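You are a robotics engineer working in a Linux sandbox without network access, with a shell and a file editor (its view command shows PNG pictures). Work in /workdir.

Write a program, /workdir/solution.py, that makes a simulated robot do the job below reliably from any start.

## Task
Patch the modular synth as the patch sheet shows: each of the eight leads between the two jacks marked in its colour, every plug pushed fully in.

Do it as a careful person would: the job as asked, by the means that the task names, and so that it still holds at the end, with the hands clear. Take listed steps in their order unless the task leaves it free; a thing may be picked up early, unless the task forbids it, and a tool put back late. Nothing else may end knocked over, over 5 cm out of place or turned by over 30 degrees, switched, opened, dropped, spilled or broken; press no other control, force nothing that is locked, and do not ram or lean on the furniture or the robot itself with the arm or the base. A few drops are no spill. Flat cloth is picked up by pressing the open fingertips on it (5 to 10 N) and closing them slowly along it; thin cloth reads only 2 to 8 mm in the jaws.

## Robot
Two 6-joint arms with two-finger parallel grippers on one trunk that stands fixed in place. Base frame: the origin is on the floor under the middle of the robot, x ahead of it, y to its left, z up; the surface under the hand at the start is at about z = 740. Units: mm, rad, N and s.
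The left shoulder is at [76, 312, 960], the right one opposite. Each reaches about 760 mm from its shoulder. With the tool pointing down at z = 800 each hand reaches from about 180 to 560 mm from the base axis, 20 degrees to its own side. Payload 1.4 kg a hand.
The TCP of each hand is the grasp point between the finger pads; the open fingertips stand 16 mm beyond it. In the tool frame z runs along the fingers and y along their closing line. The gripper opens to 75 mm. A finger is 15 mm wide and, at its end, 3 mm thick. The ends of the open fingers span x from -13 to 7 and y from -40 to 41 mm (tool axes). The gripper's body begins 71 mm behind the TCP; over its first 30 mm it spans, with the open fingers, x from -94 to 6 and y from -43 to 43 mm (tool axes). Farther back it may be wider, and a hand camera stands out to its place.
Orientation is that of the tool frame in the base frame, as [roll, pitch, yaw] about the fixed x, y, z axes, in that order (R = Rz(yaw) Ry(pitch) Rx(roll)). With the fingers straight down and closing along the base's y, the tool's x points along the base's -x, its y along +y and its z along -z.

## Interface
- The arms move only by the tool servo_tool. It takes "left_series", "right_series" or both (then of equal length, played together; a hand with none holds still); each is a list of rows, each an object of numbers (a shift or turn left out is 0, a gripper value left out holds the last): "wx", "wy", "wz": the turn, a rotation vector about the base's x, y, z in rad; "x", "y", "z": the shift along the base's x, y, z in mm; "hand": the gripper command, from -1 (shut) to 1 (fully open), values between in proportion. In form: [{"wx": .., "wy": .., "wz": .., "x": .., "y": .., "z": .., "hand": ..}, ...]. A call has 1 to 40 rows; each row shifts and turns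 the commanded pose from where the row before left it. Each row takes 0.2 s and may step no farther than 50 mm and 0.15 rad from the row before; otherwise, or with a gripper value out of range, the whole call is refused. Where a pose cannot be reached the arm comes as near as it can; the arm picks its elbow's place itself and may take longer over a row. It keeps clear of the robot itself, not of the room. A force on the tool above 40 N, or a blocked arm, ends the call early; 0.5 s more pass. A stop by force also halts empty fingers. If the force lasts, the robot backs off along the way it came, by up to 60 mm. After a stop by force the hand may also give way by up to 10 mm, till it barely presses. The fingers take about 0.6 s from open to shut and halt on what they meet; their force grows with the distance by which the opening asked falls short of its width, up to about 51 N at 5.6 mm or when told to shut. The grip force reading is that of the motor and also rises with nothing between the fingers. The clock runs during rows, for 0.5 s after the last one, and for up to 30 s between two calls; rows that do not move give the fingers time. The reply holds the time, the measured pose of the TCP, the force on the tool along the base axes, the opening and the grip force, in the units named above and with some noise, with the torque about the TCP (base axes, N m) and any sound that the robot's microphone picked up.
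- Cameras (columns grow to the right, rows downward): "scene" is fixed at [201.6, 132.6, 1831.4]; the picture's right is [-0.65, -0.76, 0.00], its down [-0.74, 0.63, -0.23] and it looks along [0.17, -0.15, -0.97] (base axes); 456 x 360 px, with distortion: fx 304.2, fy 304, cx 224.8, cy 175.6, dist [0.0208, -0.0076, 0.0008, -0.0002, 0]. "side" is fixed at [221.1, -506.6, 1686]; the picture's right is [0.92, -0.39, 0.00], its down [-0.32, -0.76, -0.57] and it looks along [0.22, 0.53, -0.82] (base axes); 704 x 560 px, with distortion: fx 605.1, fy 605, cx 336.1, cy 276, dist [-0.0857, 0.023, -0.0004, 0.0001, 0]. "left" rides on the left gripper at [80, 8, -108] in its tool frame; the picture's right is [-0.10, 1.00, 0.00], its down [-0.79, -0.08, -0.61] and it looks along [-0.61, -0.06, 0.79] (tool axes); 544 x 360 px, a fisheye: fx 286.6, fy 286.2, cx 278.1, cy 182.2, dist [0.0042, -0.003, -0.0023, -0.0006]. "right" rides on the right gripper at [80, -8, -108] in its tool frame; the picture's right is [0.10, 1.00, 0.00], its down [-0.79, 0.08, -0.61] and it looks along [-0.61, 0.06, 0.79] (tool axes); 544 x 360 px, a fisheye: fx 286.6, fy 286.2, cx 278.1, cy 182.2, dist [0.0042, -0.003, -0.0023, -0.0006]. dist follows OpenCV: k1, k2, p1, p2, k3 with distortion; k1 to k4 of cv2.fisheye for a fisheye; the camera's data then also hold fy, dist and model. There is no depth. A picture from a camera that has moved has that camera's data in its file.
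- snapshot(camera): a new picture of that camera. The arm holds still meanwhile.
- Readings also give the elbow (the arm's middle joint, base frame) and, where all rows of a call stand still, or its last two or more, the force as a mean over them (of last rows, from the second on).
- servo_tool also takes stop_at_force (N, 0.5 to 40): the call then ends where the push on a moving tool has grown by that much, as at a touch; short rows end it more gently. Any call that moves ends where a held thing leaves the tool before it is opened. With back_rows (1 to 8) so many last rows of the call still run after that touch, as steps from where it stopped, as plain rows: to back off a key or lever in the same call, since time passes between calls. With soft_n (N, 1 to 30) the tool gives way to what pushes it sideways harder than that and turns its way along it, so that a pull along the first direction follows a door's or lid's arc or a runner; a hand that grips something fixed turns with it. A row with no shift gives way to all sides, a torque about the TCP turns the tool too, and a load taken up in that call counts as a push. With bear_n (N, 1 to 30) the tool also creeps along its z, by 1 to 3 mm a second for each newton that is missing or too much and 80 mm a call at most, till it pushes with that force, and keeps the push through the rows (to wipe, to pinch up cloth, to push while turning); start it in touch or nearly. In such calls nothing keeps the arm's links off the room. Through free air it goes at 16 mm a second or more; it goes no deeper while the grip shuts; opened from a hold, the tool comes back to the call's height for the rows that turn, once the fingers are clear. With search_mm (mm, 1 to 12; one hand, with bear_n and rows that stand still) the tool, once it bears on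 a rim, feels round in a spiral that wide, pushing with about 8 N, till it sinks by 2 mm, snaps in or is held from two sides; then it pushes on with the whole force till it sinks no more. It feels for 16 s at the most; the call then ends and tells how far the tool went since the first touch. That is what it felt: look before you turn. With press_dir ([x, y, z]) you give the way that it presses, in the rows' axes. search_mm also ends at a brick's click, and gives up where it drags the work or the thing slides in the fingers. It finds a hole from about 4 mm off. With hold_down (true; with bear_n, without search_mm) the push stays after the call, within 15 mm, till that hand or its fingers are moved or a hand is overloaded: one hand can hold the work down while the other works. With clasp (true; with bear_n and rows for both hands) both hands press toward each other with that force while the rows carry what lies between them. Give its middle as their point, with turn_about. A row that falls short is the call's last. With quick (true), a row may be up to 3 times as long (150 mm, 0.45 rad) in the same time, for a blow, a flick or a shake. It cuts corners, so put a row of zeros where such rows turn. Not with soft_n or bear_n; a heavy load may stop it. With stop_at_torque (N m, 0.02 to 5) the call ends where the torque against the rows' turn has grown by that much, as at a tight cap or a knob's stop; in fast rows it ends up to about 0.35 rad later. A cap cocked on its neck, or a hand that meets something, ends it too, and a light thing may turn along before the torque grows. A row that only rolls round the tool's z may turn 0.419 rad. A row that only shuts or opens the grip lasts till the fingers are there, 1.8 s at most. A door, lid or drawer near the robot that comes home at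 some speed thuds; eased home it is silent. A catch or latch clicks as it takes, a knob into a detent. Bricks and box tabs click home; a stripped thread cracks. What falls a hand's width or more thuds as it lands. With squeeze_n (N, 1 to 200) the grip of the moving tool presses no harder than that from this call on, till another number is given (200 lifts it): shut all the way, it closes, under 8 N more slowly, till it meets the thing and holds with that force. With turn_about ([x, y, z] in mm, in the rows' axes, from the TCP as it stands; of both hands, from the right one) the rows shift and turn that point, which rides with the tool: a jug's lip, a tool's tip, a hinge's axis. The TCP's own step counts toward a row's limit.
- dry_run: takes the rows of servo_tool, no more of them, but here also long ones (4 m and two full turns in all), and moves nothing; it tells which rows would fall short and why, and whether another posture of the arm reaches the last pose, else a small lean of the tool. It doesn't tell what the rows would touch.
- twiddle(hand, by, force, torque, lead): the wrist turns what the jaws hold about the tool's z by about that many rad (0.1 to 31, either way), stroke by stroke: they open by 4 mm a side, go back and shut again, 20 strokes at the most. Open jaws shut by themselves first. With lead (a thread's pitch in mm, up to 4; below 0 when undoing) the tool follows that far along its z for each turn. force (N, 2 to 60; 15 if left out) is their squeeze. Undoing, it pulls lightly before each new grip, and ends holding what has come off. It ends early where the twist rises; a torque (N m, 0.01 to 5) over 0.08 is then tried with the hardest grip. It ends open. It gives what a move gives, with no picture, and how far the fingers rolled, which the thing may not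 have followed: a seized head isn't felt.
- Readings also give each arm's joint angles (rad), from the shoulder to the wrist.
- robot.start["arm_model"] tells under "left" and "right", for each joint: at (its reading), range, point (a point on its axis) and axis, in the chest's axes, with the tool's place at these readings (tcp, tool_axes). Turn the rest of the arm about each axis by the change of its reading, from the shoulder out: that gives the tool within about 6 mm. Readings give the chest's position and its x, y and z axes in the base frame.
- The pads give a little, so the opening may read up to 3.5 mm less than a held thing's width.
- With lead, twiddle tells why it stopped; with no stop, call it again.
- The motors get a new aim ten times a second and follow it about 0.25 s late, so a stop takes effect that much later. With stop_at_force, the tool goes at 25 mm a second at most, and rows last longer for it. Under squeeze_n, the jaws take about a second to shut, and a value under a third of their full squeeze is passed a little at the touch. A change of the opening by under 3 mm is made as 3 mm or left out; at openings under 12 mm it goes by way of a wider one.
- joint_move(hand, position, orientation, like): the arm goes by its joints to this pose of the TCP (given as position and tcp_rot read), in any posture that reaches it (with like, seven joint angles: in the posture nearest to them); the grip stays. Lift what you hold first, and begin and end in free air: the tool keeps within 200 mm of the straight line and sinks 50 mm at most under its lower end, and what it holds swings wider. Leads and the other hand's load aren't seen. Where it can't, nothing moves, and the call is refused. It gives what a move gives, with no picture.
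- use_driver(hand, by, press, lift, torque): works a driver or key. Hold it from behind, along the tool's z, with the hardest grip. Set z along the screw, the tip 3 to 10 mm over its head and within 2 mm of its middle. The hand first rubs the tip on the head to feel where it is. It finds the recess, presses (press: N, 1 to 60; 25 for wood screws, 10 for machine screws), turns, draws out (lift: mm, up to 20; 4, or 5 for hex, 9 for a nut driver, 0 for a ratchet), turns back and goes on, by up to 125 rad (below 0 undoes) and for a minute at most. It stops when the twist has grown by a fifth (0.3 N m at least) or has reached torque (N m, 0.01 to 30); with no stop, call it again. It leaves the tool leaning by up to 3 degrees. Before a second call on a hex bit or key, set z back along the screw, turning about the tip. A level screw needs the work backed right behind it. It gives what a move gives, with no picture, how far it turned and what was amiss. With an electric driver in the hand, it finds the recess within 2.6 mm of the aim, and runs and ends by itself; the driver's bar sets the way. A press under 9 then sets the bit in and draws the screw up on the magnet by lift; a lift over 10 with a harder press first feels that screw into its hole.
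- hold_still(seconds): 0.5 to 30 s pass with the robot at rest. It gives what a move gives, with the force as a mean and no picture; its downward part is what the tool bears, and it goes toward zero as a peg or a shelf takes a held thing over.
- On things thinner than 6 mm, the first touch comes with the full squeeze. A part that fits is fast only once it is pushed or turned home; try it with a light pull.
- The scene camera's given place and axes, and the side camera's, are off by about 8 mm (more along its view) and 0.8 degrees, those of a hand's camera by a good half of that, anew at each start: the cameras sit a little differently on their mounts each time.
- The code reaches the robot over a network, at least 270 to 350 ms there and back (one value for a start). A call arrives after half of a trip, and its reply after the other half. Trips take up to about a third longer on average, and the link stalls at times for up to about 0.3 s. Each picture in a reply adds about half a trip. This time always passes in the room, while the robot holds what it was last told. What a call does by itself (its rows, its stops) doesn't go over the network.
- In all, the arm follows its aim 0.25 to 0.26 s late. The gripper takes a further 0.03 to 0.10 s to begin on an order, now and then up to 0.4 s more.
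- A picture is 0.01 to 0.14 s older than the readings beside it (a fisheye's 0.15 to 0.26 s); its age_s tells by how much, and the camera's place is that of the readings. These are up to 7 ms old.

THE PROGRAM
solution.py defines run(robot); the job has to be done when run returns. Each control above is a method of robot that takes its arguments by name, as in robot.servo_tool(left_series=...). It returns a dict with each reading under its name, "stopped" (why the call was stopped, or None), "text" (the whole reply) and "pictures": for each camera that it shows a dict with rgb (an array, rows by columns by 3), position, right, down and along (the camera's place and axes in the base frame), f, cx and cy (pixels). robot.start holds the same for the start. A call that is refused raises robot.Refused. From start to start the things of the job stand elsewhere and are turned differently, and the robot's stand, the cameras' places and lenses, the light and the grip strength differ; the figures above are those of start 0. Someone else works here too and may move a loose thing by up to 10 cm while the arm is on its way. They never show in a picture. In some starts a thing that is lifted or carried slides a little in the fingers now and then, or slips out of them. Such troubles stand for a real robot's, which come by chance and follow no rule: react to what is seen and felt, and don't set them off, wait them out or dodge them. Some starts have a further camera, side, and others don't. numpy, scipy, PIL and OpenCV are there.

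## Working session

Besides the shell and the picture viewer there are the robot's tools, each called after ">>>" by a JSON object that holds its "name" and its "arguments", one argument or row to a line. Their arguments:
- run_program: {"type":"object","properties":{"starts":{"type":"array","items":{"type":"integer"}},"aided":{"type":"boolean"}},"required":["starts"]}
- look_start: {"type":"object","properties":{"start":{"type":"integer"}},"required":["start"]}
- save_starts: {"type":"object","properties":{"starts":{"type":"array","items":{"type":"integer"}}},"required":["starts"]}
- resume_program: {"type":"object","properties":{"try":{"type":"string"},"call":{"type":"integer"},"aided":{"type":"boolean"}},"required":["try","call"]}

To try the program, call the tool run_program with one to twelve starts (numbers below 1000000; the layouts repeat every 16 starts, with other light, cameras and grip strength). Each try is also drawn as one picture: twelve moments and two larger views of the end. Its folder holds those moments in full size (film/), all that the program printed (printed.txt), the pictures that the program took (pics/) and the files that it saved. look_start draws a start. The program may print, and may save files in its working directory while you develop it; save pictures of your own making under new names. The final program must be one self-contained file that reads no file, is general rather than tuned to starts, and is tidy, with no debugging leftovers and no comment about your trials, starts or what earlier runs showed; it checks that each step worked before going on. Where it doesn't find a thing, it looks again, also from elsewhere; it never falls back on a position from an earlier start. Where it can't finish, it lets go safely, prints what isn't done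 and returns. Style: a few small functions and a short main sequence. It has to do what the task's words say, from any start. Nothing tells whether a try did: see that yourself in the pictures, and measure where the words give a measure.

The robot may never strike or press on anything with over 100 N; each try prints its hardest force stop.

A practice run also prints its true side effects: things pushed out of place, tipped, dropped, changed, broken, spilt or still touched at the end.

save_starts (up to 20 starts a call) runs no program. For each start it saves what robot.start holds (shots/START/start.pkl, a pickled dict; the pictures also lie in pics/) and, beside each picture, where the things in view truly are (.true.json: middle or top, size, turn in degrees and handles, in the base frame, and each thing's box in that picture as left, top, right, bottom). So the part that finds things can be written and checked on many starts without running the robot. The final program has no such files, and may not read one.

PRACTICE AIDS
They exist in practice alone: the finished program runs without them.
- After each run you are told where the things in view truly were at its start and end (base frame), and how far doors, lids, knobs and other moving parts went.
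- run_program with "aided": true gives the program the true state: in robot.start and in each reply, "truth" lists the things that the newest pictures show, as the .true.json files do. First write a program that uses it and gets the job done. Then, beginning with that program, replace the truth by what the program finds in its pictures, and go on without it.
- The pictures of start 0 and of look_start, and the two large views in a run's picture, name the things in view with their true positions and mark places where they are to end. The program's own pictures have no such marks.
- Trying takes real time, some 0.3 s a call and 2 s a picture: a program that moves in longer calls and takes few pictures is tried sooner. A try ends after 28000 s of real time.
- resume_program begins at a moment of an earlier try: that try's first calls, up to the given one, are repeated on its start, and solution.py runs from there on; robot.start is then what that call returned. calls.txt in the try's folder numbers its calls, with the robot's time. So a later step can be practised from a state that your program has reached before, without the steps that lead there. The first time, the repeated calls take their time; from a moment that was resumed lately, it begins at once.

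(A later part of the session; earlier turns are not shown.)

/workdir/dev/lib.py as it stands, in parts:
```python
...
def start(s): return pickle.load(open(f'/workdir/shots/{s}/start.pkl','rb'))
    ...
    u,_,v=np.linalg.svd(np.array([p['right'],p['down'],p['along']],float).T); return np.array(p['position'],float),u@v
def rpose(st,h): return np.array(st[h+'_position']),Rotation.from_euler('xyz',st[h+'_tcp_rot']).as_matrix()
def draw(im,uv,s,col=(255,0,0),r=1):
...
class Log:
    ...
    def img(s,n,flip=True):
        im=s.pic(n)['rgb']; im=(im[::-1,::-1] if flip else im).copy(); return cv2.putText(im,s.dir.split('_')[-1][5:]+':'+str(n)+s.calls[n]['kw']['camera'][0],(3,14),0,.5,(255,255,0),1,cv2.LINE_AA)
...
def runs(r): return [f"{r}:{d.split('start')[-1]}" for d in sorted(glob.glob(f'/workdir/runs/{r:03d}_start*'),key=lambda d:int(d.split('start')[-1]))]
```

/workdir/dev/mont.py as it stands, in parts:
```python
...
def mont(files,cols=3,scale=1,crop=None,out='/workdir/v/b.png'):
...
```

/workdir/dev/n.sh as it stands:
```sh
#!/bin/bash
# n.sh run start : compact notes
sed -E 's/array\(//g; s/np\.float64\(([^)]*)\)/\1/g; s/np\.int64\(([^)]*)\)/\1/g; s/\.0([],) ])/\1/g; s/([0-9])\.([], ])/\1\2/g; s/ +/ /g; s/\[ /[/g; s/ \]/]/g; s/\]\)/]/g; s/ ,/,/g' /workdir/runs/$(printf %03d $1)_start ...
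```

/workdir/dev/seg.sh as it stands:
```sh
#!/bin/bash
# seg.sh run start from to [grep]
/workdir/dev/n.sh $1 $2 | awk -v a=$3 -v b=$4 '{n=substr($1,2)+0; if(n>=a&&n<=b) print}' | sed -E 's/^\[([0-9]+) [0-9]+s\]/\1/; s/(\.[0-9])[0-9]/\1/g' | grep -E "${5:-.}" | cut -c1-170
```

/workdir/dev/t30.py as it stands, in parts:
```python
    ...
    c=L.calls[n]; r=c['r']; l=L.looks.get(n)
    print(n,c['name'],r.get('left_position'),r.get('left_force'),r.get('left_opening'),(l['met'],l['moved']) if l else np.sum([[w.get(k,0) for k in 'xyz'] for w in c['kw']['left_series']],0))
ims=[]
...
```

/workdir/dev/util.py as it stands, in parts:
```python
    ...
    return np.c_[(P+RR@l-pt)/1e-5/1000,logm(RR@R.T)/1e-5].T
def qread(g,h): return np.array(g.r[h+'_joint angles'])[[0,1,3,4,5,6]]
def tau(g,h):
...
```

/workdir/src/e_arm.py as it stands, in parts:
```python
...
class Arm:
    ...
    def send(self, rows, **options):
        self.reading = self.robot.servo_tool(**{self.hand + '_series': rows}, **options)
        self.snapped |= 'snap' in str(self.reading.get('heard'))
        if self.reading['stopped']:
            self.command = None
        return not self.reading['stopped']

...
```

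```bash
cd /workdir/dev; python - <<'E'
from lib import *
import re
def tail(t): return re.sub(r'(time|left_\w+( angles)?|right_\w+( angles)?|chest \w+): (\[.*?\]+|[-\d.]+)','',t.replace('\n',' ')).strip()[:260]
for r in runs(21):
    L=Log(r); k=0; last=None
    for n,c in L.calls.items():
        if c['name']=='servo_tool' and ('reach' in c['r']['text'] or 'short' in c['r']['text']):
            h=[x for x in c['kw'] if 'series' in x][0][:-7]; t=tail(c['r']['text'])
            if k<9: print(r,n,h,len(c['kw'][h+'_series']),np.round(c['r'][h+'_position']),np.round(c['r'][h+'_joint angles'],2),t if t[:50]!=last else '"'); last=t[:50]
            k+=1
    print(r,k)
L=Log('21:2')
for n in range(630,640):
    c=L.calls[n]; r=c['r']
    if c['name']=='servo_tool':
        h=[x for x in c['kw'] if 'series' in x][0]; print(n,h,len(c['kw'][h]),np.sum([[w.get(k,0) for k in 'xyz'] for w in c['kw'][h]],0).round(),r['left_position'],r['right_position'],tail(r['text'])[:100])
E
```

```text
21:0 959 right 14 [ 512. -278.  909.] [-0.01  1.01  0.    0.61  1.53  1.55  0.56] right hand out of reach, approached as far as the arm can: row 8 (row 8: joint 4 at its end (1 is at the shoulder); short by 2.0 mm and 0.052 rad) right joints allow a turn about the tool's z of: [1.396, 0.0]  , [0.0, 1.0, 0.0], [0.0, 0.0, 1.0]]
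21:0 1048 right 29 [270. -73. 867.] [ 1.25  0.17  0.    2.35  0.54  2.15 -1.78] "
21:0 1050 right 10 [270. -74. 866.] [ 1.25  0.17  0.    2.35  0.53  2.15 -1.79] "
21:0 1056 right 31 [258. -60. 878.] [ 1.32  0.13  0.    2.4   0.48  2.22 -1.85] "
21:0 1058 right 11 [258. -59. 877.] [ 1.33  0.14  0.    2.4   0.48  2.22 -1.85] "
21:0 1064 right 28 [260. -67. 872.] [ 1.31  0.26  0.    2.25  0.67  2.2  -1.58] "
21:0 1066 right 11 [260. -66. 872.] [ 1.31  0.26  0.    2.24  0.67  2.2  -1.58] "
21:0 1071 left 31 [258. -68. 871.] [ 1.39  0.52  0.    1.85  0.66  2.15 -1.8 ] left hand out of reach, approached as far as the arm can: row 29 (row 29: the arm would meet the robot's body; short by 22.0 mm and 0.0 rad)         left joints allow a turn about the tool's z of: [0.175, -4.014]  , [0.0, 1.0, 0.0], [0.0, 0.0, 1.0]]
21:0 1073 left 10 [258. -68. 869.] [ 1.39  0.52  0.    1.85  0.65  2.15 -1.8 ] "
21:0 9
21:1 748 left 16 [ 392. -138.  863.] [0.92 1.03 0.   0.75 0.97 1.58 0.03] left hand out of reach, approached as far as the arm can: row 11 (row 11: the arm would meet the other arm; short by 5.0 mm and 0.017 rad)         left joints allow a turn about the tool's z of: [0.0, -2.094]  , [0.0, 1.0, 0.0], [0.0, 0.0, 1.0]]
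21:1 1824 right 10 [ 357. -184.  944.] [0.3  0.03 0.   1.94 0.82 1.44 0.07] right hand out of reach, approached as far as the arm can: row 7 (row 7: the arm would meet the other arm; short by 7.0 mm and 0.105 rad) right joints allow a turn about the tool's z of: [2.094, -0.524]  , [0.0, 1.0, 0.0], [0.0, 0.0, 1.0]]
21:1 2
21:2 37 left 22 [496. 291. 902.] [ 0.02  1.01  0.    0.64  1.54  1.55 -0.05] left hand out of reach, approached as far as the arm can: row 2 (row 2: joint 4 at its end (1 is at the shoulder); short by 9.0 mm and 0.0 rad)         left joints allow a turn about the tool's z of: [2.094, -2.094]  , [0.0, 1.0, 0.0], [0.0, 0.0, 1.0]]
21:2 313 right 18 [481.  76. 838.] [ 0.73  1.01  0.    0.92  0.74  1.56 -0.04] right hand out of reach, approached as far as the arm can: row 1 (row 1: the arm would meet the other arm; short by 26.0 mm and 0.0 rad) right joints allow a turn about the tool's z of: [2.094, 0.0]  , [0.0, 1.0, 0.0], [0.0, 0.0, 1.0]] stops so far: 1, the har
21:2 315 right 25 [481.  76. 838.] [ 0.73  1.01  0.    0.92  0.74  1.56 -0.04] "
21:2 316 left 7 [310. 128. 970.] [0.52 0.3  0.   1.52 1.35 1.53 0.46] left hand out of reach, approached as far as the arm can: row 2 (row 2: the arm would meet the other arm; short by 14.0 mm and 0.105 rad)         left joints allow a turn about the tool's z of: [0.0, -1.571]  , [0.0, 1.0, 0.0], [0.0, 0.0, 1.0]] stops so far: 1
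21:2 318 right 25 [481.  76. 838.] [ 0.73  1.01  0.    0.92  0.74  1.56 -0.04] right hand out of reach, approached as far as the arm can: row 1 (row 1: the arm would meet the other arm; short by 34.0 mm and 0.0 rad) right joints allow a turn about the tool's z of: [2.094, 0.0]  , [0.0, 1.0, 0.0], [0.0, 0.0, 1.0]] stops so far: 1, the har
21:2 638 right 23 [384. -18. 918.] [0.71 0.66 0.   1.18 1.14 1.57 0.1 ] "
21:2 640 right 19 [384. -17. 918.] [0.71 0.66 0.   1.17 1.15 1.57 0.11] "
21:2 642 right 19 [383. -18. 916.] [0.7  0.66 0.   1.18 1.14 1.57 0.11] "
21:2 644 right 38 [402.  25. 831.] [0.75 0.92 0.   1.06 1.09 1.76 0.94] "
21:2 53
21:3 846 right 25 [401. 124. 873.] [0.89 0.92 0.   0.93 0.86 1.57 0.06] right hand out of reach, approached as far as the arm can: row 16 (row 16: the arm would meet the other arm; short by 6.0 mm and 0.017 rad) right joints allow a turn about the tool's z of: [1.92, 0.0]  , [0.0, 1.0, 0.0], [0.0, 0.0, 1.0]] stops so far: 1, the h
21:3 851 right 19 [320.  -8. 890.] [ 1.09  0.83  0.    1.17  1.4   1.97 -0.85] "
21:3 853 right 13 [320.  -7. 889.] [ 1.09  0.83  0.    1.17  1.4   1.97 -0.85] "
21:3 857 right 19 [332. -23. 911.] [ 1.03  0.82  0.    1.1   1.46  1.97 -0.69] "
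21:3 859 right 14 [334. -23. 912.] [ 1.03  0.82  0.    1.1   1.47  1.98 -0.69] "
21:3 861 right 16 [334. -23. 912.] [ 1.03  0.82  0.    1.1   1.47  1.98 -0.69] "
21:3 863 right 33 [333. -23. 911.] [ 1.03  0.82  0.    1.11  1.46  1.98 -0.7 ] "
21:3 864 right 2 [333. -23. 911.] [ 1.03  0.82  0.    1.11  1.46  1.98 -0.7 ] "
21:3 1171 left 31 [259. -43. 873.] [ 1.38  0.45  0.    1.94  0.64  2.17 -1.81] left hand out of reach, approached as far as the arm can: row 29 (row 29: the arm would meet the robot's body; short by 20.0 mm and 0.0 rad)         left joints allow a turn about the tool's z of: [0.0, -0.175]  , [0.0, 1.0, 0.0], [0.0, 0.0, 1.0]] stops so far
21:3 12
630 left_series 1 [ 0. -0.  0.] [533.9, -3.6, 812.3] [427.8, -118.1, 921.7] left joints allow a turn about the tool's z of: [1.92, -2.094]  , [0.0, 1.0, 0.0], [-0.0001, 0.0, 1.
631 left_series 1 [0 0 0] [534.4, -4.4, 811.8] [427.8, -118.2, 921.7] left_mean force: [-1.7, 0.77, 1.1]         right_mean force: [0.26, 0.18, 0.13]      left joints all
632 left_series 4 [-13.   9.  43.] [521.5, 4.2, 852.5] [427.8, -118.1, 921.7] left joints allow a turn about the tool's z of: [1.92, -2.094]  , [0.0, 1.0, 0.0], [0.0, 0.0, 1.0]] 
633 left_series 11 [-204.  120.  140.] [316.2, 125.0, 991.3] [427.9, -118.1, 921.7] left joints allow a turn about the tool's z of: [2.618, -1.571]  , [0.0, 1.0, 0.0], [0.0, 0.0, 1.0]]
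634 right_series 11 [-68. 100. -67.] [317.4, 124.4, 992.7] [359.0, -16.0, 854.7] right joints allow a turn about the tool's z of: [1.571, -0.175]  , [0.0, 1.0, 0.0], [0.0, 0.0, 1.0]
636 right_series 14 [ 35. -39.   3.] [317.5, 124.4, 992.9] [396.6, -54.6, 859.4] right joints allow a turn about the tool's z of: [2.793, -1.396]  , [0.0, 1.0, 0.0], [0.0, 0.0, 1.0]
638 right_series 23 [ -0. 130. -66.] [317.6, 124.4, 993.1] [384.3, -17.5, 918.1] right hand out of reach, approached as far as the arm can: row 8 (row 8: the arm would meet the othe
```

```bash
cd /workdir/dev; F="found|SETB|STOP|reloc|take|opening"; ./seg.sh 21 0 957 1050 "$F"; echo; ./seg.sh 21 1 396 462 "$F"; ./seg.sh 21 1 692 818 "$F"; echo; ./seg.sh 21 2 700 764 "$F";  echo; ./seg.sh 21 3 525 560 "$F"; ./seg.sh 21 3 803 866 "$F"; python - <<'E'
from lib import *
ims=[]
for r,ns in (('21:0',(977,1000,1025,1046)),('21:1',(717,795)),('21:3',(828,939,961))):
    L=Log(r)
    for n in ns: ims.append(L.img(min(L.snaps,key=lambda m:abs(m-n))))
mont(ims,3,.8)
for r in runs(21): print(r,Log(r).start['left_position'],Log(r).start['right_position'])
E
```

```text
958 found black [([546, -280, 746], 130, 0, 0.7), ([569, -267, 745], 141, -1, 0.7)] []
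958 relocate black right
968 opening 7.8 tip [21.2 -0 20.2] slant 69.7 cost 3.3 way [0.2 0.2 -0.9]
977 found black [([422, -40, 745], -146, 0, 0.7), ([434, 111, 745], -172, 1, 0.7)] []
977 relocate black left
990 opening 8.3 tip [20.1 -0 3.3] slant 110.7 cost 5.5 way [-0.0 -0 -1]
1000 found black [([446, -104, 741], -6, 1, 0.7), ([391, 159, 745], 161, 3, 0.6)] []
1000 relocate black left
1015 opening 8.3 tip [20.8 0 12.0] slant 89.1 cost 3.7 way [0.0 -0.0 -1]
1025 found black [([405, -122, 745], -14, 0, 0.8), ([402, 137, 744], 162, 4, 0.6)] []
1025 relocate black left
1037 opening 8.3 tip [14.6 0 24.4] slant 52.7 cost 4.0 way [0 0 -1]
1046 found pink [([264, -77, 747], -8, 9, 0.5)] []
1046 take pink right (1, 11)

400 found orange [([454, -39, 778], -180, 37, 0.6)] [([529, -45, 803], 2), ([452, -35, 776], 61)]
400 relocate orange right
412 opening 8.5 tip [21.9 -0 16.3] slant 69.7 cost 3.7 way [0.6 -0.1 -0.7]
421 found orange [([397, 90, 744], 161, -5, 0.6)] [([528, -45, 803], 1), ([392, 92, 747], 98)]
421 relocate orange left
435 opening 8.5 tip [22.2 0 11.5] slant 90.3 cost 3.7 way [-0.0 0.0 -1]
443 found orange [([411, 88, 747], 156, 3, 0.7)] [([528, -45, 803], 0), ([408, 90, 745], 90)]
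443 relocate orange left
457 opening 8.5 tip [22.4 0 11.8] slant 89.6 cost 4.8 way [0.0 -0.0 -1]
694 found blue [([587, 230, 745], -114, -1, 0.9), ([625, 214, 745], -114, -1, 0.9)] [([586, 228, 745], 90), ([622, 213, 745], 90)]
694 relocate blue left
707 opening 8.5 tip [22.5 -0 11.7] slant 89.9 cost 4.6 way [0.1 -0.0 -0.9]
717 found blue [([611, -62, 745], 12, 0, 0.7), ([366, 103, 742], 74, 0, 0.6)] [([367, 101, 746], 96), ([552, -74, 797], 91)]
717 take blue left (1, 8)
730 opening 8.5 tip [18.4 0 26.0] slant 55.1 cost 1.2 way [0 0 -1]
746 SETBACK blue the plug cannot be brought to the jack as it is held
753 found blue [([381, -124, 745], -125, 0, 0.9), ([395, -93, 745], 158, 0, 0.7)] [([393, -91, 748], 73), ([380, -123, 746], 93)]
753 relocate blue right
765 opening 8.5 tip [21.2 0 11.7] slant 89.9 cost 3.7 way [-0 -0 -1]
774 found blue [] [([502, -39, 798], 79), ([517, 206, 745], 89)]
795 found blue [([519, 202, 745], 117, 0, 0.9)] [([502, -39, 798], 79), ([517, 206, 745], 89)]
795 relocate blue left
809 opening 8.5 tip [21.8 0 11.7] slant 89.7 cost 3.7 way [0 -0.0 -1]

702 found blue [([610, 290, 745], -114, -1, 0.9), ([647, 274, 745], -115, 0, 0.9)] [([605, 286, 745], 90), ([641, 270, 745], 90)]
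702 relocate blue left
713 opening 8.1 tip [21.7 -0 11.6] slant 90.0 cost 6.0 way [0.2 -0.1 -0.9]
723 found blue [([416, -149, 745], -108, 2, 0.9), ([384, 133, 746], 170, -3, 0.5)] [([380, 116, 753], 58), ([416, -151, 746], 80)]
723 relocate blue right
734 opening 8.5 tip [14.2 0 24.4] slant 52.1 cost 3.1 way [-0.0 0.0 -1]
743 found purple [] []

527 found blue [([582, 277, 745], -41, -1, 0.9), ([611, 300, 745], -44, 0, 0.8)] [([583, 273, 745], 90), ([612, 295, 745], 90)]
527 relocate blue left
537 opening 8.6 tip [14.4 -0 24.2] slant 52.6 cost 3.4 way [-0 0.0 -1]
546 found blue [([419, 95, 745], 120, 1, 0.9), ([371, -125, 745], 132, -2, 0.8)] [([416, 97, 753], 64), ([369, -123, 747], 77)]
546 take blue right (1, 8)
560 opening 8.6 tip [19.9 -0 24.7] slant 59.4 cost 2.3 way [0.0 0.1 -0.9]
805 found purple [([307, -75, 745], 84, 0, 0.9), ([344, -78, 745], 83, -1, 0.9)] []
805 relocate purple left
818 opening 8.6 tip [22.8 0 11.6] slant 90.0 cost 3.7 way [0 0 -1]
828 found purple [([395, -95, 745], -118, 0, 0.9), ([369, 139, 745], 158, -1, 0.6)] []
828 relocate purple right
841 opening 8.6 tip [20.8 -0 11.9] slant 89.3 cost 3.7 way [0 0.0 -1]
850 found purple [([391, 4, 745], -129, 0, 0.8), ([354, 17, 744], -62, 2, 0.8)] []
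850 take purple right (1, 9)
854 SETBACK purple the plug is no longer there
856 found purple [([399, 5, 741], -130, 0, 0.8), ([362, 14, 745], -61, 1, 0.8)] []
856 take purple right (1, 9)
866 opening 0 tip [-6.2 -0 8.2] slant 59.5 cost 0.8 way [0.1 0.0 -0.9]
866 SETBACK purple the plug was missed
21:0 [254.9, 471.6, 977.1] [267.8, -453.7, 977.0]
21:1 [268.0, 449.8, 1010.0] [337.8, -203.8, 978.4]
21:2 [308.0, 127.6, 978.6] [267.7, -450.8, 1007.4]
21:3 [323.5, 227.5, 978.5] [279.8, -437.3, 977.1]
```

View /workdir/v/b.png

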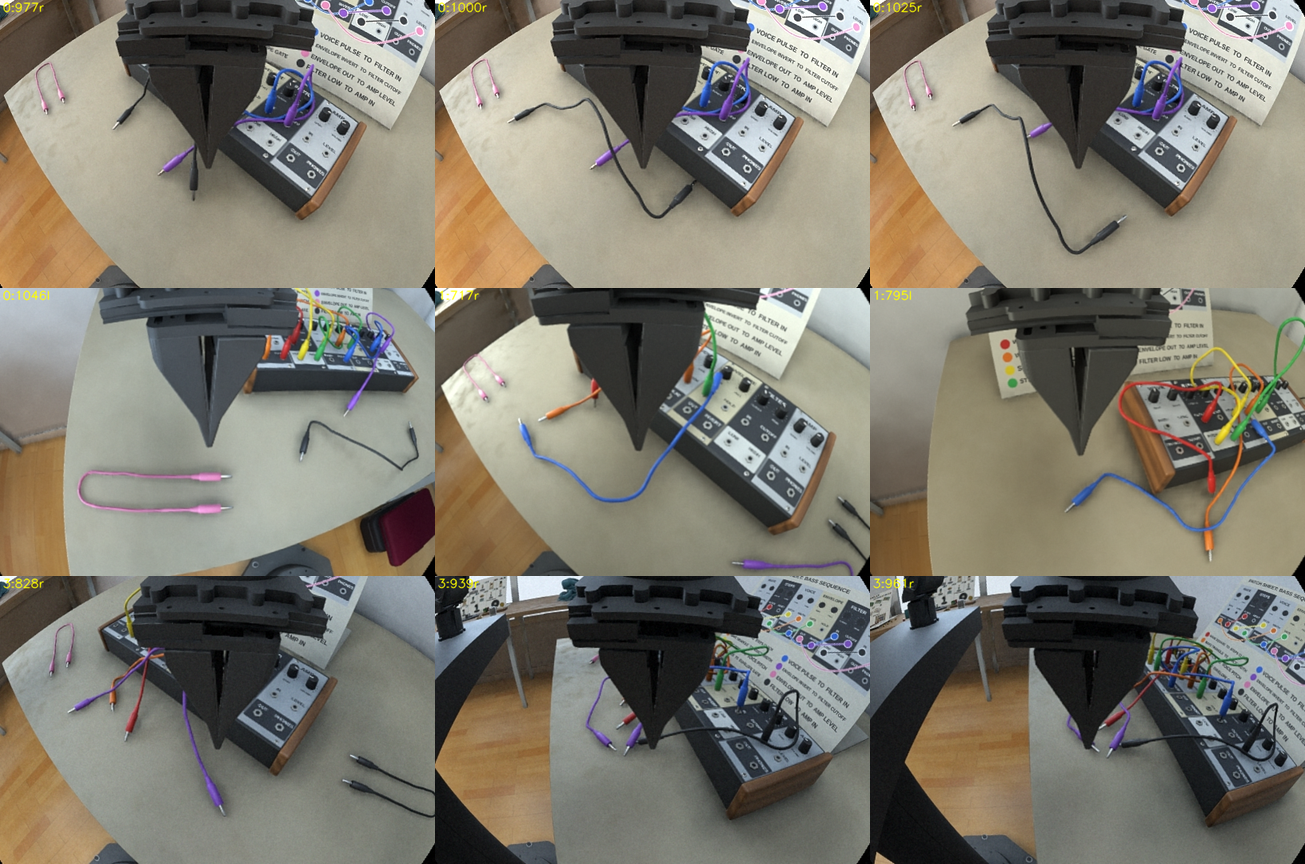

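```bash
cd /workdir/dev; F="push|regrip|STOP|heard|upr"; c() { ./seg.sh $@ "$F" | sed -E 's/cmd \[[^ ]+ [^ ]+ /c/; s/felt //; s/\[\(//; s/\)\]//' | cut -c1-90; echo; }; c 21 3 336 392; c 21 3 580 625; c 21 1 256 316;  c 21 2 275 311
```

```text
342 push 173 [-1.0 0.1 -0.3] c-4.5] [0 0.7 5] [501, 193, 816], 1
344 push 168 [0.0 0.2 -1.3] c-9] [3.7 -1.4 5.4] [502, 193, 815], 1
346 push 154 [0.5 0.0 -4.1] c-13.5] [7.4 -1.4 5.1] [502, 193, 812], 1
350 upright 20.0
352 regrip [-7.3 -0.3 -3.7]
354 regrip [-1.8 0.6 -1.6]
356 regrip [-0.6 0.4 -1.8]
360 push 192 [0.7 -0.0 -4.4] c-4.5] [1 0.2 2.6] [508, 192, 814], 15
362 push 192 [0.6 -0.1 -5.0] c-9] [0.8 -0.2 7.7] [508, 192, 814], 15
364 push 191 [0.3 -0.0 -5.7] c-13.5] [0.3 0.1 10.3] [507, 192, 813], 16
366 push 190 [0.2 -0.0 -6.1] c-18] [-2.3 0.3 14.7] [507, 192, 812], 16
368 push 192 [0.1 0.0 -6.2] c-22.5] [0 1.2 19.3] [507, 192, 812], 16
370 push 192 [0.2 0.0 -6.2] c-27] [-1.2 -0.4 22.6] [507, 192, 812], 16
372 push 192 [0.2 0.0 -6.3] c-31.5] [-0.5 0.3 24.7] [507, 192, 812], 16
374 push 191 [0.2 0.0 -6.3] c-36] [1.2 -1 25.2] [507, 192, 812], 16
376 push 190 [0.2 -0.0 -6.3] c-40.5] [3.2 -1 27.4] [507, 192, 812], 16
378 push 192 [0.2 -0.0 -6.3] c-45] [-1.8 0.5 32.9] [507, 192, 812], 16
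384 regrip [-1.8 -0.2 -9.1]
386 regrip [-2.0 0.1 -2.8]
388 regrip [-1.2 -0.1 -1.1]

585 push 191 [-0.6 -0.2 -1.1] c-4.5] [0.9 1.2 3.6] [526, -27, 815], 11
587 push 190 [-0.1 -0.0 -3.0] c-9] [1.8 1.9 6.9] [527, -26, 813], 11
589 push 189 [-0.3 -0.1 -4.4] c-13.5] [-4.5 -3.2 14.5] [527, -27, 812], 11
593 upright 20.0
595 regrip [-3.1 -1.7 -1.3]
597 regrip [-2.4 -1.8 -3.4]
599 regrip [-1.3 -0.9 0.0]
603 push 173 [-1.4 -0.4 -6.2] c-4.5] [-4.8 -3.1 3] [527, -26, 812], 13
605 push 175 [-1.4 -0.4 -6.2] c-9] [3.1 2.1 8.9] [527, -26, 812], 13
607 push 175 [-1.4 -0.4 -6.2] c-13.5] [-2.6 -2.1 11.4] [527, -26, 812], 13
609 push 177 [-1.5 -0.4 -6.4] c-18] [0.6 -0.2 17.7] [527, -26, 812], 13
611 push 176 [-1.5 -0.4 -6.4] c-22.5] [-1.8 -0.6 20.7] [527, -26, 812], 12
613 push 174 [-1.5 -0.5 -6.5] c-27] [-0.8 -0.6 23.5] [527, -26, 812], 13
615 push 176 [-1.5 -0.5 -6.5] c-31.5] [0.5 -0.3 25.5] [527, -26, 812], 12
617 push 175 [-1.5 -0.5 -6.5] c-36] [1 1 27.7] [527, -26, 812], 12
619 push 177 [-1.5 -0.5 -6.6] c-40.5] [2.3 2.3 31.2] [527, -26, 812], 12
621 push 175 [-1.6 -0.5 -6.5] c-45] [-3.4 -1.7 34.7] [527, -26, 812], 12

259 push 187 [0.3 -0.1 -1.8] c-4.5] [2.2 -2.1 2.2] [508, 40, 814], 6
261 push 192 [0.4 -0.0 -4.8] c-9] [1.2 -2.1 7.4] [508, 40, 811], 6
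263 push 180 [0.0 -0.0 -5.8] c-13.5] [0.2 -0.5 13.4] [508, 40, 810], 6
267 upright 20.0
269 regrip [2.3 -2.7 -1.5]
271 regrip [-1.2 -0.0 -3.1]
273 regrip [-1.4 -0.3 -0.7]
277 push 208 [-0.0 -0.3 -5.7] c-4.5] [2.3 -2.1 4.7] [507, 40, 810], 3
279 push 210 [-0.0 -0.3 -5.9] c-9] [1.6 -1.3 9.2] [507, 40, 810], 3
281 push 209 [-0.0 -0.3 -6.2] c-13.5] [-0.2 -0.4 12.7] [507, 40, 809], 4
283 push 208 [-0.1 -0.3 -6.5] c-18] [-1.9 0.2 15.7] [507, 40, 809], 4
285 push 209 [-0.2 -0.2 -7.8] c-22.5] [-2.6 1.5 19.3] [507, 40, 807], 3
287 push 209 [-0.3 -0.2 -8.0] c-27] [0.6 -0.7 23.3] [507, 40, 807], 3
289 push 209 [-0.3 -0.2 -8.5] c-31.5] [0.4 -1.1 26.2] [507, 40, 807], 3
291 push 209 [-0.3 -0.2 -8.9] c-36] [1.1 -0.3 25.9] [507, 40, 807], 3
293 push 210 [-0.5 -0.1 -9.3] c-40.5] [1.1 -1.2 32.3] [507, 40, 806], 3
299 regrip [-3.0 3.7 -10.9]
301 regrip [-2.0 2.0 -4.3]
303 regrip [-0.6 0.1 -0.3]
306 push 209 [-0.5 0 -6.6] c-4.5] [-2.6 1.6 0.3] [506, 41, 805], 1
308 push 209 [-0.6 0 -6.6] c-9] [3.9 -1.4 7.1] [506, 41, 805], 1
310 push 209 [-0.5 -0.0 -6.6] c-13.5] [-2.7 0.5 9.1] [506, 41, 805], 1
311 heard snap
311 push False [-2.9 0.2 -10.4] c-18] [2.1 -1.2 14.2] [506, 41, 805], 1

276 push 91 [-0.7 -1.5 -1.1] c-4.5] [0.4 1.3 3.7] [507, 99, 815], 1
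278 push 78 [-1.9 -1.8 -6.7] c-9] [2.1 1.9 6.5] [507, 99, 810], 1
282 upright 26.0
284 regrip [-6.7 -5.5 -2.3]
286 regrip [-3.5 -2.4 -3.0]
288 regrip [-1.7 -0.7 -3.7]
292 push 87 [0.7 0.9 -8.0] c-4.5] [1.6 1.9 2.5] [508, 100, 809], 3
294 push 84 [0.8 0.9 -8.0] c-9] [-0.6 1.5 7.7] [508, 100, 809], 3
296 push 86 [0.7 0.9 -8.0] c-13.5] [0.7 0.3 12.7] [508, 100, 809], 3
298 push 84 [0.8 0.9 -8.9] c-18] [-3 -2.5 12.9] [508, 100, 808], 3
300 push 81 [0.6 0.9 -9.7] c-22.5] [-0.7 -0.7 17.3] [508, 100, 807], 3
302 push 0 [-0.7 -1.3 -13.5] c-27] [1.7 3.6 21.9] [508, 100, 807], 3
304 push 0 [-2.4 -1.0 -16.4] c-31.5] [1.4 1.8 25.2] [508, 100, 806], 3
306 push 0 [-3.2 -2.5 -21.6] c-36] [-0.3 -0.3 23.9] [508, 100, 806], 3
308 push 0 [-4.5 -3.0 -23.7] c-40.5] [2.2 3.4 30.4] [508, 100, 805], 3
309 STOP stopped in row 3 (right hand): the force on the tool passed its limit at 40 N (th
309 heard snap
```

```bash
cd /workdir; wc -l src/*.py; cat src/a_geom.py src/b_view.py
```

```text
  119 src/a_geom.py
  101 src/b_view.py
  164 src/c_panel.py
  134 src/d_plugs.py
  221 src/e_arm.py
   80 src/f_survey.py
  117 src/g_take.py
  197 src/h_plug_in.py
   97 src/y_main.py
 1230 total
from collections import namedtuple

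import cv2
import numpy as np
from scipy.spatial.transform import Rotation

SIDE = {'left': 1.0, 'right': -1.0}
OTHER = {'left': 'right', 'right': 'left'}
UP = np.array([0.0, 0.0, 1.0])
TABLE = 740.0
PANEL = 792.5
RNG = np.random.default_rng(0)


# ---------------------------------------------------------------- geometry

def norm(v):
    return np.linalg.norm(v, axis=-1)


def unit(v):
    v = np.asarray(v, float)
    return v / np.maximum(norm(v), 1e-12)[..., None]


def turn(w):
    return Rotation.from_rotvec(w).as_matrix()


def rotvec(R):
    return Rotation.from_matrix(R).as_rotvec()


def about(axis, angle):
    angle = np.asarray(angle, float)
    R = np.zeros(angle.shape + (3, 3))
    i, j = (axis + 1) % 3, (axis + 2) % 3
    R[..., axis, axis] = 1
    R[..., i, i] = R[..., j, j] = np.cos(angle)
    R[..., j, i] = np.sin(angle)
    R[..., i, j] = -np.sin(angle)
    return R


def heading(angle):
    return np.stack([np.cos(angle), np.sin(angle), 0 * np.asarray(angle)], -1)


def grid(*axes):
    return [a.ravel() for a in np.meshgrid(*axes, indexing='ij')]


def maximise(score, spread, rounds=7, count=300):
    """Cross-entropy search around zero; score takes one candidate in each row."""
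    spread = np.asarray(spread, float)
    mean, cov = np.zeros(len(spread)), np.diag(spread ** 2)
    best = mean
    for i in range(rounds):
        x = np.vstack([best, RNG.multivariate_normal(mean, cov, count * (3 if i == 0 else 1))])
        value = score(x)
        top = np.argsort(-value)[:count // 10]
        best, mean = x[top[0]], x[top].mean(0)
        cov = 1.2 * np.cov(x[top].T) + np.diag(spread ** 2) * 1e-4
    return best, value[top[0]]


# ---------------------------------------------------------------- arm model

DOWN = np.diag([-1.0, 1.0, -1.0])
WRIST_TO_TCP = np.array([44.0, 0.0, 166.3])
Q_LOW = np.array([-2.583, -1.535, 0.035, -1.535, 0.035, -2.059])
Q_HIGH = np.array([3.019, 2.059, 3.054, 1.535, 3.106, 2.059])


def leaning(azimuth, lean, roll=0.0):
    """Tool axes for fingers that lean toward an azimuth, the camera underneath."""
    return about(2, azimuth) @ about(0, roll) @ about(1, -np.asarray(lean)) @ DOWN


def forward(hand, q):
    """TCP, tool axes and the places of shoulder, elbow and both wrist joints."""
    s = SIDE[hand]
    R1 = about(2, -s * q[..., 0])
    R2 = R1 @ about(1, q[..., 1])
    R3 = R2 @ about(1, q[..., 2] - np.pi / 2)
    R4 = R3 @ about(1, q[..., 3] - np.pi / 2)
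    R = R4 @ about(0, s * (q[..., 4] - np.pi / 2)) @ about(2, s * q[..., 5]) @ DOWN
    shoulder = np.array([60, 300 * s, 960.1]) + R1 @ [20, 0, 0]
    elbow = shoulder + R2 @ [0, 0, 264]
    pitch = elbow + R3 @ [245, 0, 60]
    wrist = pitch + R4 @ [0, 0, -74]
    return wrist + R @ WRIST_TO_TCP, R, np.stack([shoulder, elbow, pitch, wrist], -2)


def inverse(hand, p, R):
    """Joint angles for a tool pose, and the room left to the nearest limit (rad)."""
    s = SIDE[hand]
    w = p - R @ WRIST_TO_TCP - [60, 300 * s, 960.1]
    azimuth = np.arctan2(w[..., 1], w[..., 0])
    M = about(2, -azimuth) @ R @ DOWN
    pitch = np.arctan2(M[..., 0, 2], M[..., 2, 2])
    yaw = -np.arcsin(np.clip(M[..., 1, 2], -1, 1))
    roll = np.arctan2(M[..., 1, 0], M[..., 1, 1])
    r = np.hypot(w[..., 0], w[..., 1]) - 20 + 74 * np.sin(pitch)
    z = w[..., 2] + 74 * np.cos(pitch)
    span, forearm = np.hypot(r, z), np.hypot(245, 60)
    upper = np.arctan2(r, z) - np.arccos(np.clip((span ** 2 + 264 ** 2 - forearm ** 2) / (528 * span), -1, 1))
    lower = np.arctan2(60, 245) - np.arctan2(z - 264 * np.cos(upper), r - 264 * np.sin(upper))
    q = np.stack([-s * azimuth, upper, lower - upper + np.pi / 2, pitch - lower + np.pi / 2,
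                  s * yaw + np.pi / 2, s * roll], -1)
    return q, np.minimum(np.minimum(q - Q_LOW, Q_HIGH - q).min(-1), (264 + forearm - span) / 100)


def jacobian(hand, q, point):
    """Motion (mm, rad) of a point that rides on the tool, for each joint."""
    p, R, _ = forward(hand, q)
    ps, Rs, _ = forward(hand, q + 1e-5 * np.eye(6))
    return np.c_[ps + Rs @ (R.T @ (point - p)) - point, rotvec(Rs @ R.T)].T / 1e-5


# ---------------------------------------------------------------- pictures

def sample(image, uv):
    """Bilinear values at pixel positions of any shape; zero outside the image."""
    flat = np.asarray(uv, np.float32).reshape(-1, 2)
    padded = np.zeros((-(-len(flat) // 512) * 512, 2), np.float32)
    padded[:len(flat)] = flat
    values = cv2.remap(image, padded.reshape(-1, 512, 2), None, cv2.INTER_LINEAR)
    return values.reshape((-1,) + image.shape[2:])[:len(flat)].reshape(uv.shape[:-1] + image.shape[2:])


class View:
    """A fisheye picture with the camera's place t and axes R."""

    def __init__(self, picture, t, R):
        self.picture, self.rgb = picture, picture['rgb'].astype(np.float32)
        self.focal = np.array([picture['f'], picture['fy']])
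        self.centre = np.array([picture['cx'], picture['cy']])
        self.dist = np.r_[picture['dist'][::-1], 1.0]
        self.grey = np.log(self.rgb.mean(2) + 20)
        self.clear = np.ones(self.grey.shape, np.float32)
        self.t, self.R, self.met = t, R, 0

    def pixel(self, X):
        r = np.hypot(X[..., 0], X[..., 1]) + 1e-9
        angle = np.arctan2(r, X[..., 2])
        return self.centre + self.focal * X[..., :2] * (angle * np.polyval(self.dist, angle ** 2) / r)[..., None]

    def project(self, X):
        return self.pixel((X - self.t) @ self.R)

    def ray(self, uv):
        xy = (np.asarray(uv, float) - self.centre) / self.focal
        r = norm(xy) + 1e-9
        angle = r
        for _ in range(6):
            angle = r / np.polyval(self.dist, angle ** 2)
        return np.concatenate([xy * (np.sin(angle) / r)[..., None], np.cos(angle)[..., None]], -1) @ self.R.T

    def at_height(self, uv, z):
        ray = self.ray(uv)
        return self.t + ray * ((z - self.t[2]) / ray[..., 2])[..., None]


def fit_regions(view, X, tone, pivot, shift, lean):
    """Camera pose in which the points X best show their light (1) or dark (-1) tone."""
    image = np.dstack([cv2.GaussianBlur(view.grey, (0, 0), 1.2), view.clear])
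    spread = np.array([lean] * 3 + [shift] * 3)

    def poses(x):
        D = turn(x[..., :3])
        return pivot + D @ (view.t - pivot) + x[..., 3:], D @ view.R

    def score(x):
        t, R = poses(x)
        values = sample(image, view.pixel((X - t[:, None]) @ R))
        return correlation(values[..., 0], tone, values[..., 1] > 0.99) - 0.004 * ((x / spread) ** 2).sum(1)

    best, value = maximise(score, spread)
    view.t, view.R = poses(best)
    return value


def correlation(values, tone, seen):
    count = np.maximum(seen.sum(-1, keepdims=True), 1)
    a = (values - (values * seen).sum(-1, keepdims=True) / count) * seen
    b = (tone - (tone * seen).sum(-1, keepdims=True) / count) * seen
    return (a * b).sum(-1) / np.sqrt((a * a).sum(-1) * (b * b).sum(-1) + 1e-6) * np.minimum(count[..., 0] / 90, 1)


def fit_edges(view, X, along, lighter, shift=20.0, lean=0.1, reaches=(6, 4, 3, 2, 2)):
    """Refines the camera pose on known edges; gives the numbers of edge points met and in sight."""
    smooth = cv2.GaussianBlur(view.rgb.mean(2), (0, 0), 0.7)
    slope = np.dstack([cv2.Sobel(smooth, -1, 1, 0), cv2.Sobel(smooth, -1, 0, 1)]) / 8
    t0, R0 = view.t, view.R
    prior = np.diag([1 / lean ** 2] * 3 + [1 / shift ** 2] * 3)
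    for reach in reaches:
        uv = view.project(X)
        normal = unit((view.project(X + along) - uv)[:, ::-1] * [1, -1])
        normal *= np.sign(((view.project(X + lighter) - uv) * normal).sum(1))[:, None]
        steps = np.arange(-reach - 1, reach + 1.1, 0.5)
        rise = (sample(slope, uv[:, None] + steps[:, None] * normal[:, None]) * normal[:, None]).sum(2)
        peak = rise[:, 1:-1].argmax(1) + 1
        a, b, c = (rise[np.arange(len(X)), peak + k] for k in (-1, 0, 1))
        goal = uv + normal * (steps[peak] + 0.25 * (a - c) / np.minimum(a - 2 * b + c, -1e-6))[:, None]
        seen = sample(view.clear, uv) > 0.99
        found = seen & (b > 0.04 * (sample(smooth, goal) + 20)) & (b >= a) & (b >= c)
        for _ in range(4):
            Y = (X - view.t) @ view.R
            uv = view.pixel(Y)
            miss = ((goal - uv) * normal).sum(1)
            D = np.stack([((view.pixel(Y + 0.01 * e) - uv) * normal).sum(1) * 100 for e in np.eye(3)], 1)
            J = np.c_[np.cross(D, Y), -D @ view.R.T]
            weight = 4 * found / (1 + (4 * miss / reach) ** 2) ** 2
            view.information = J.T @ (J * weight[:, None]) + prior
            step = np.linalg.solve(view.information,
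                                   J.T @ (weight * miss) + prior @ np.r_[rotvec(view.R.T @ R0), t0 - view.t])
            view.t, view.R = view.t + step[3:], view.R @ turn(step[:3])
    return (found & (np.abs(miss) < 0.8)).sum(), seen.sum()
```

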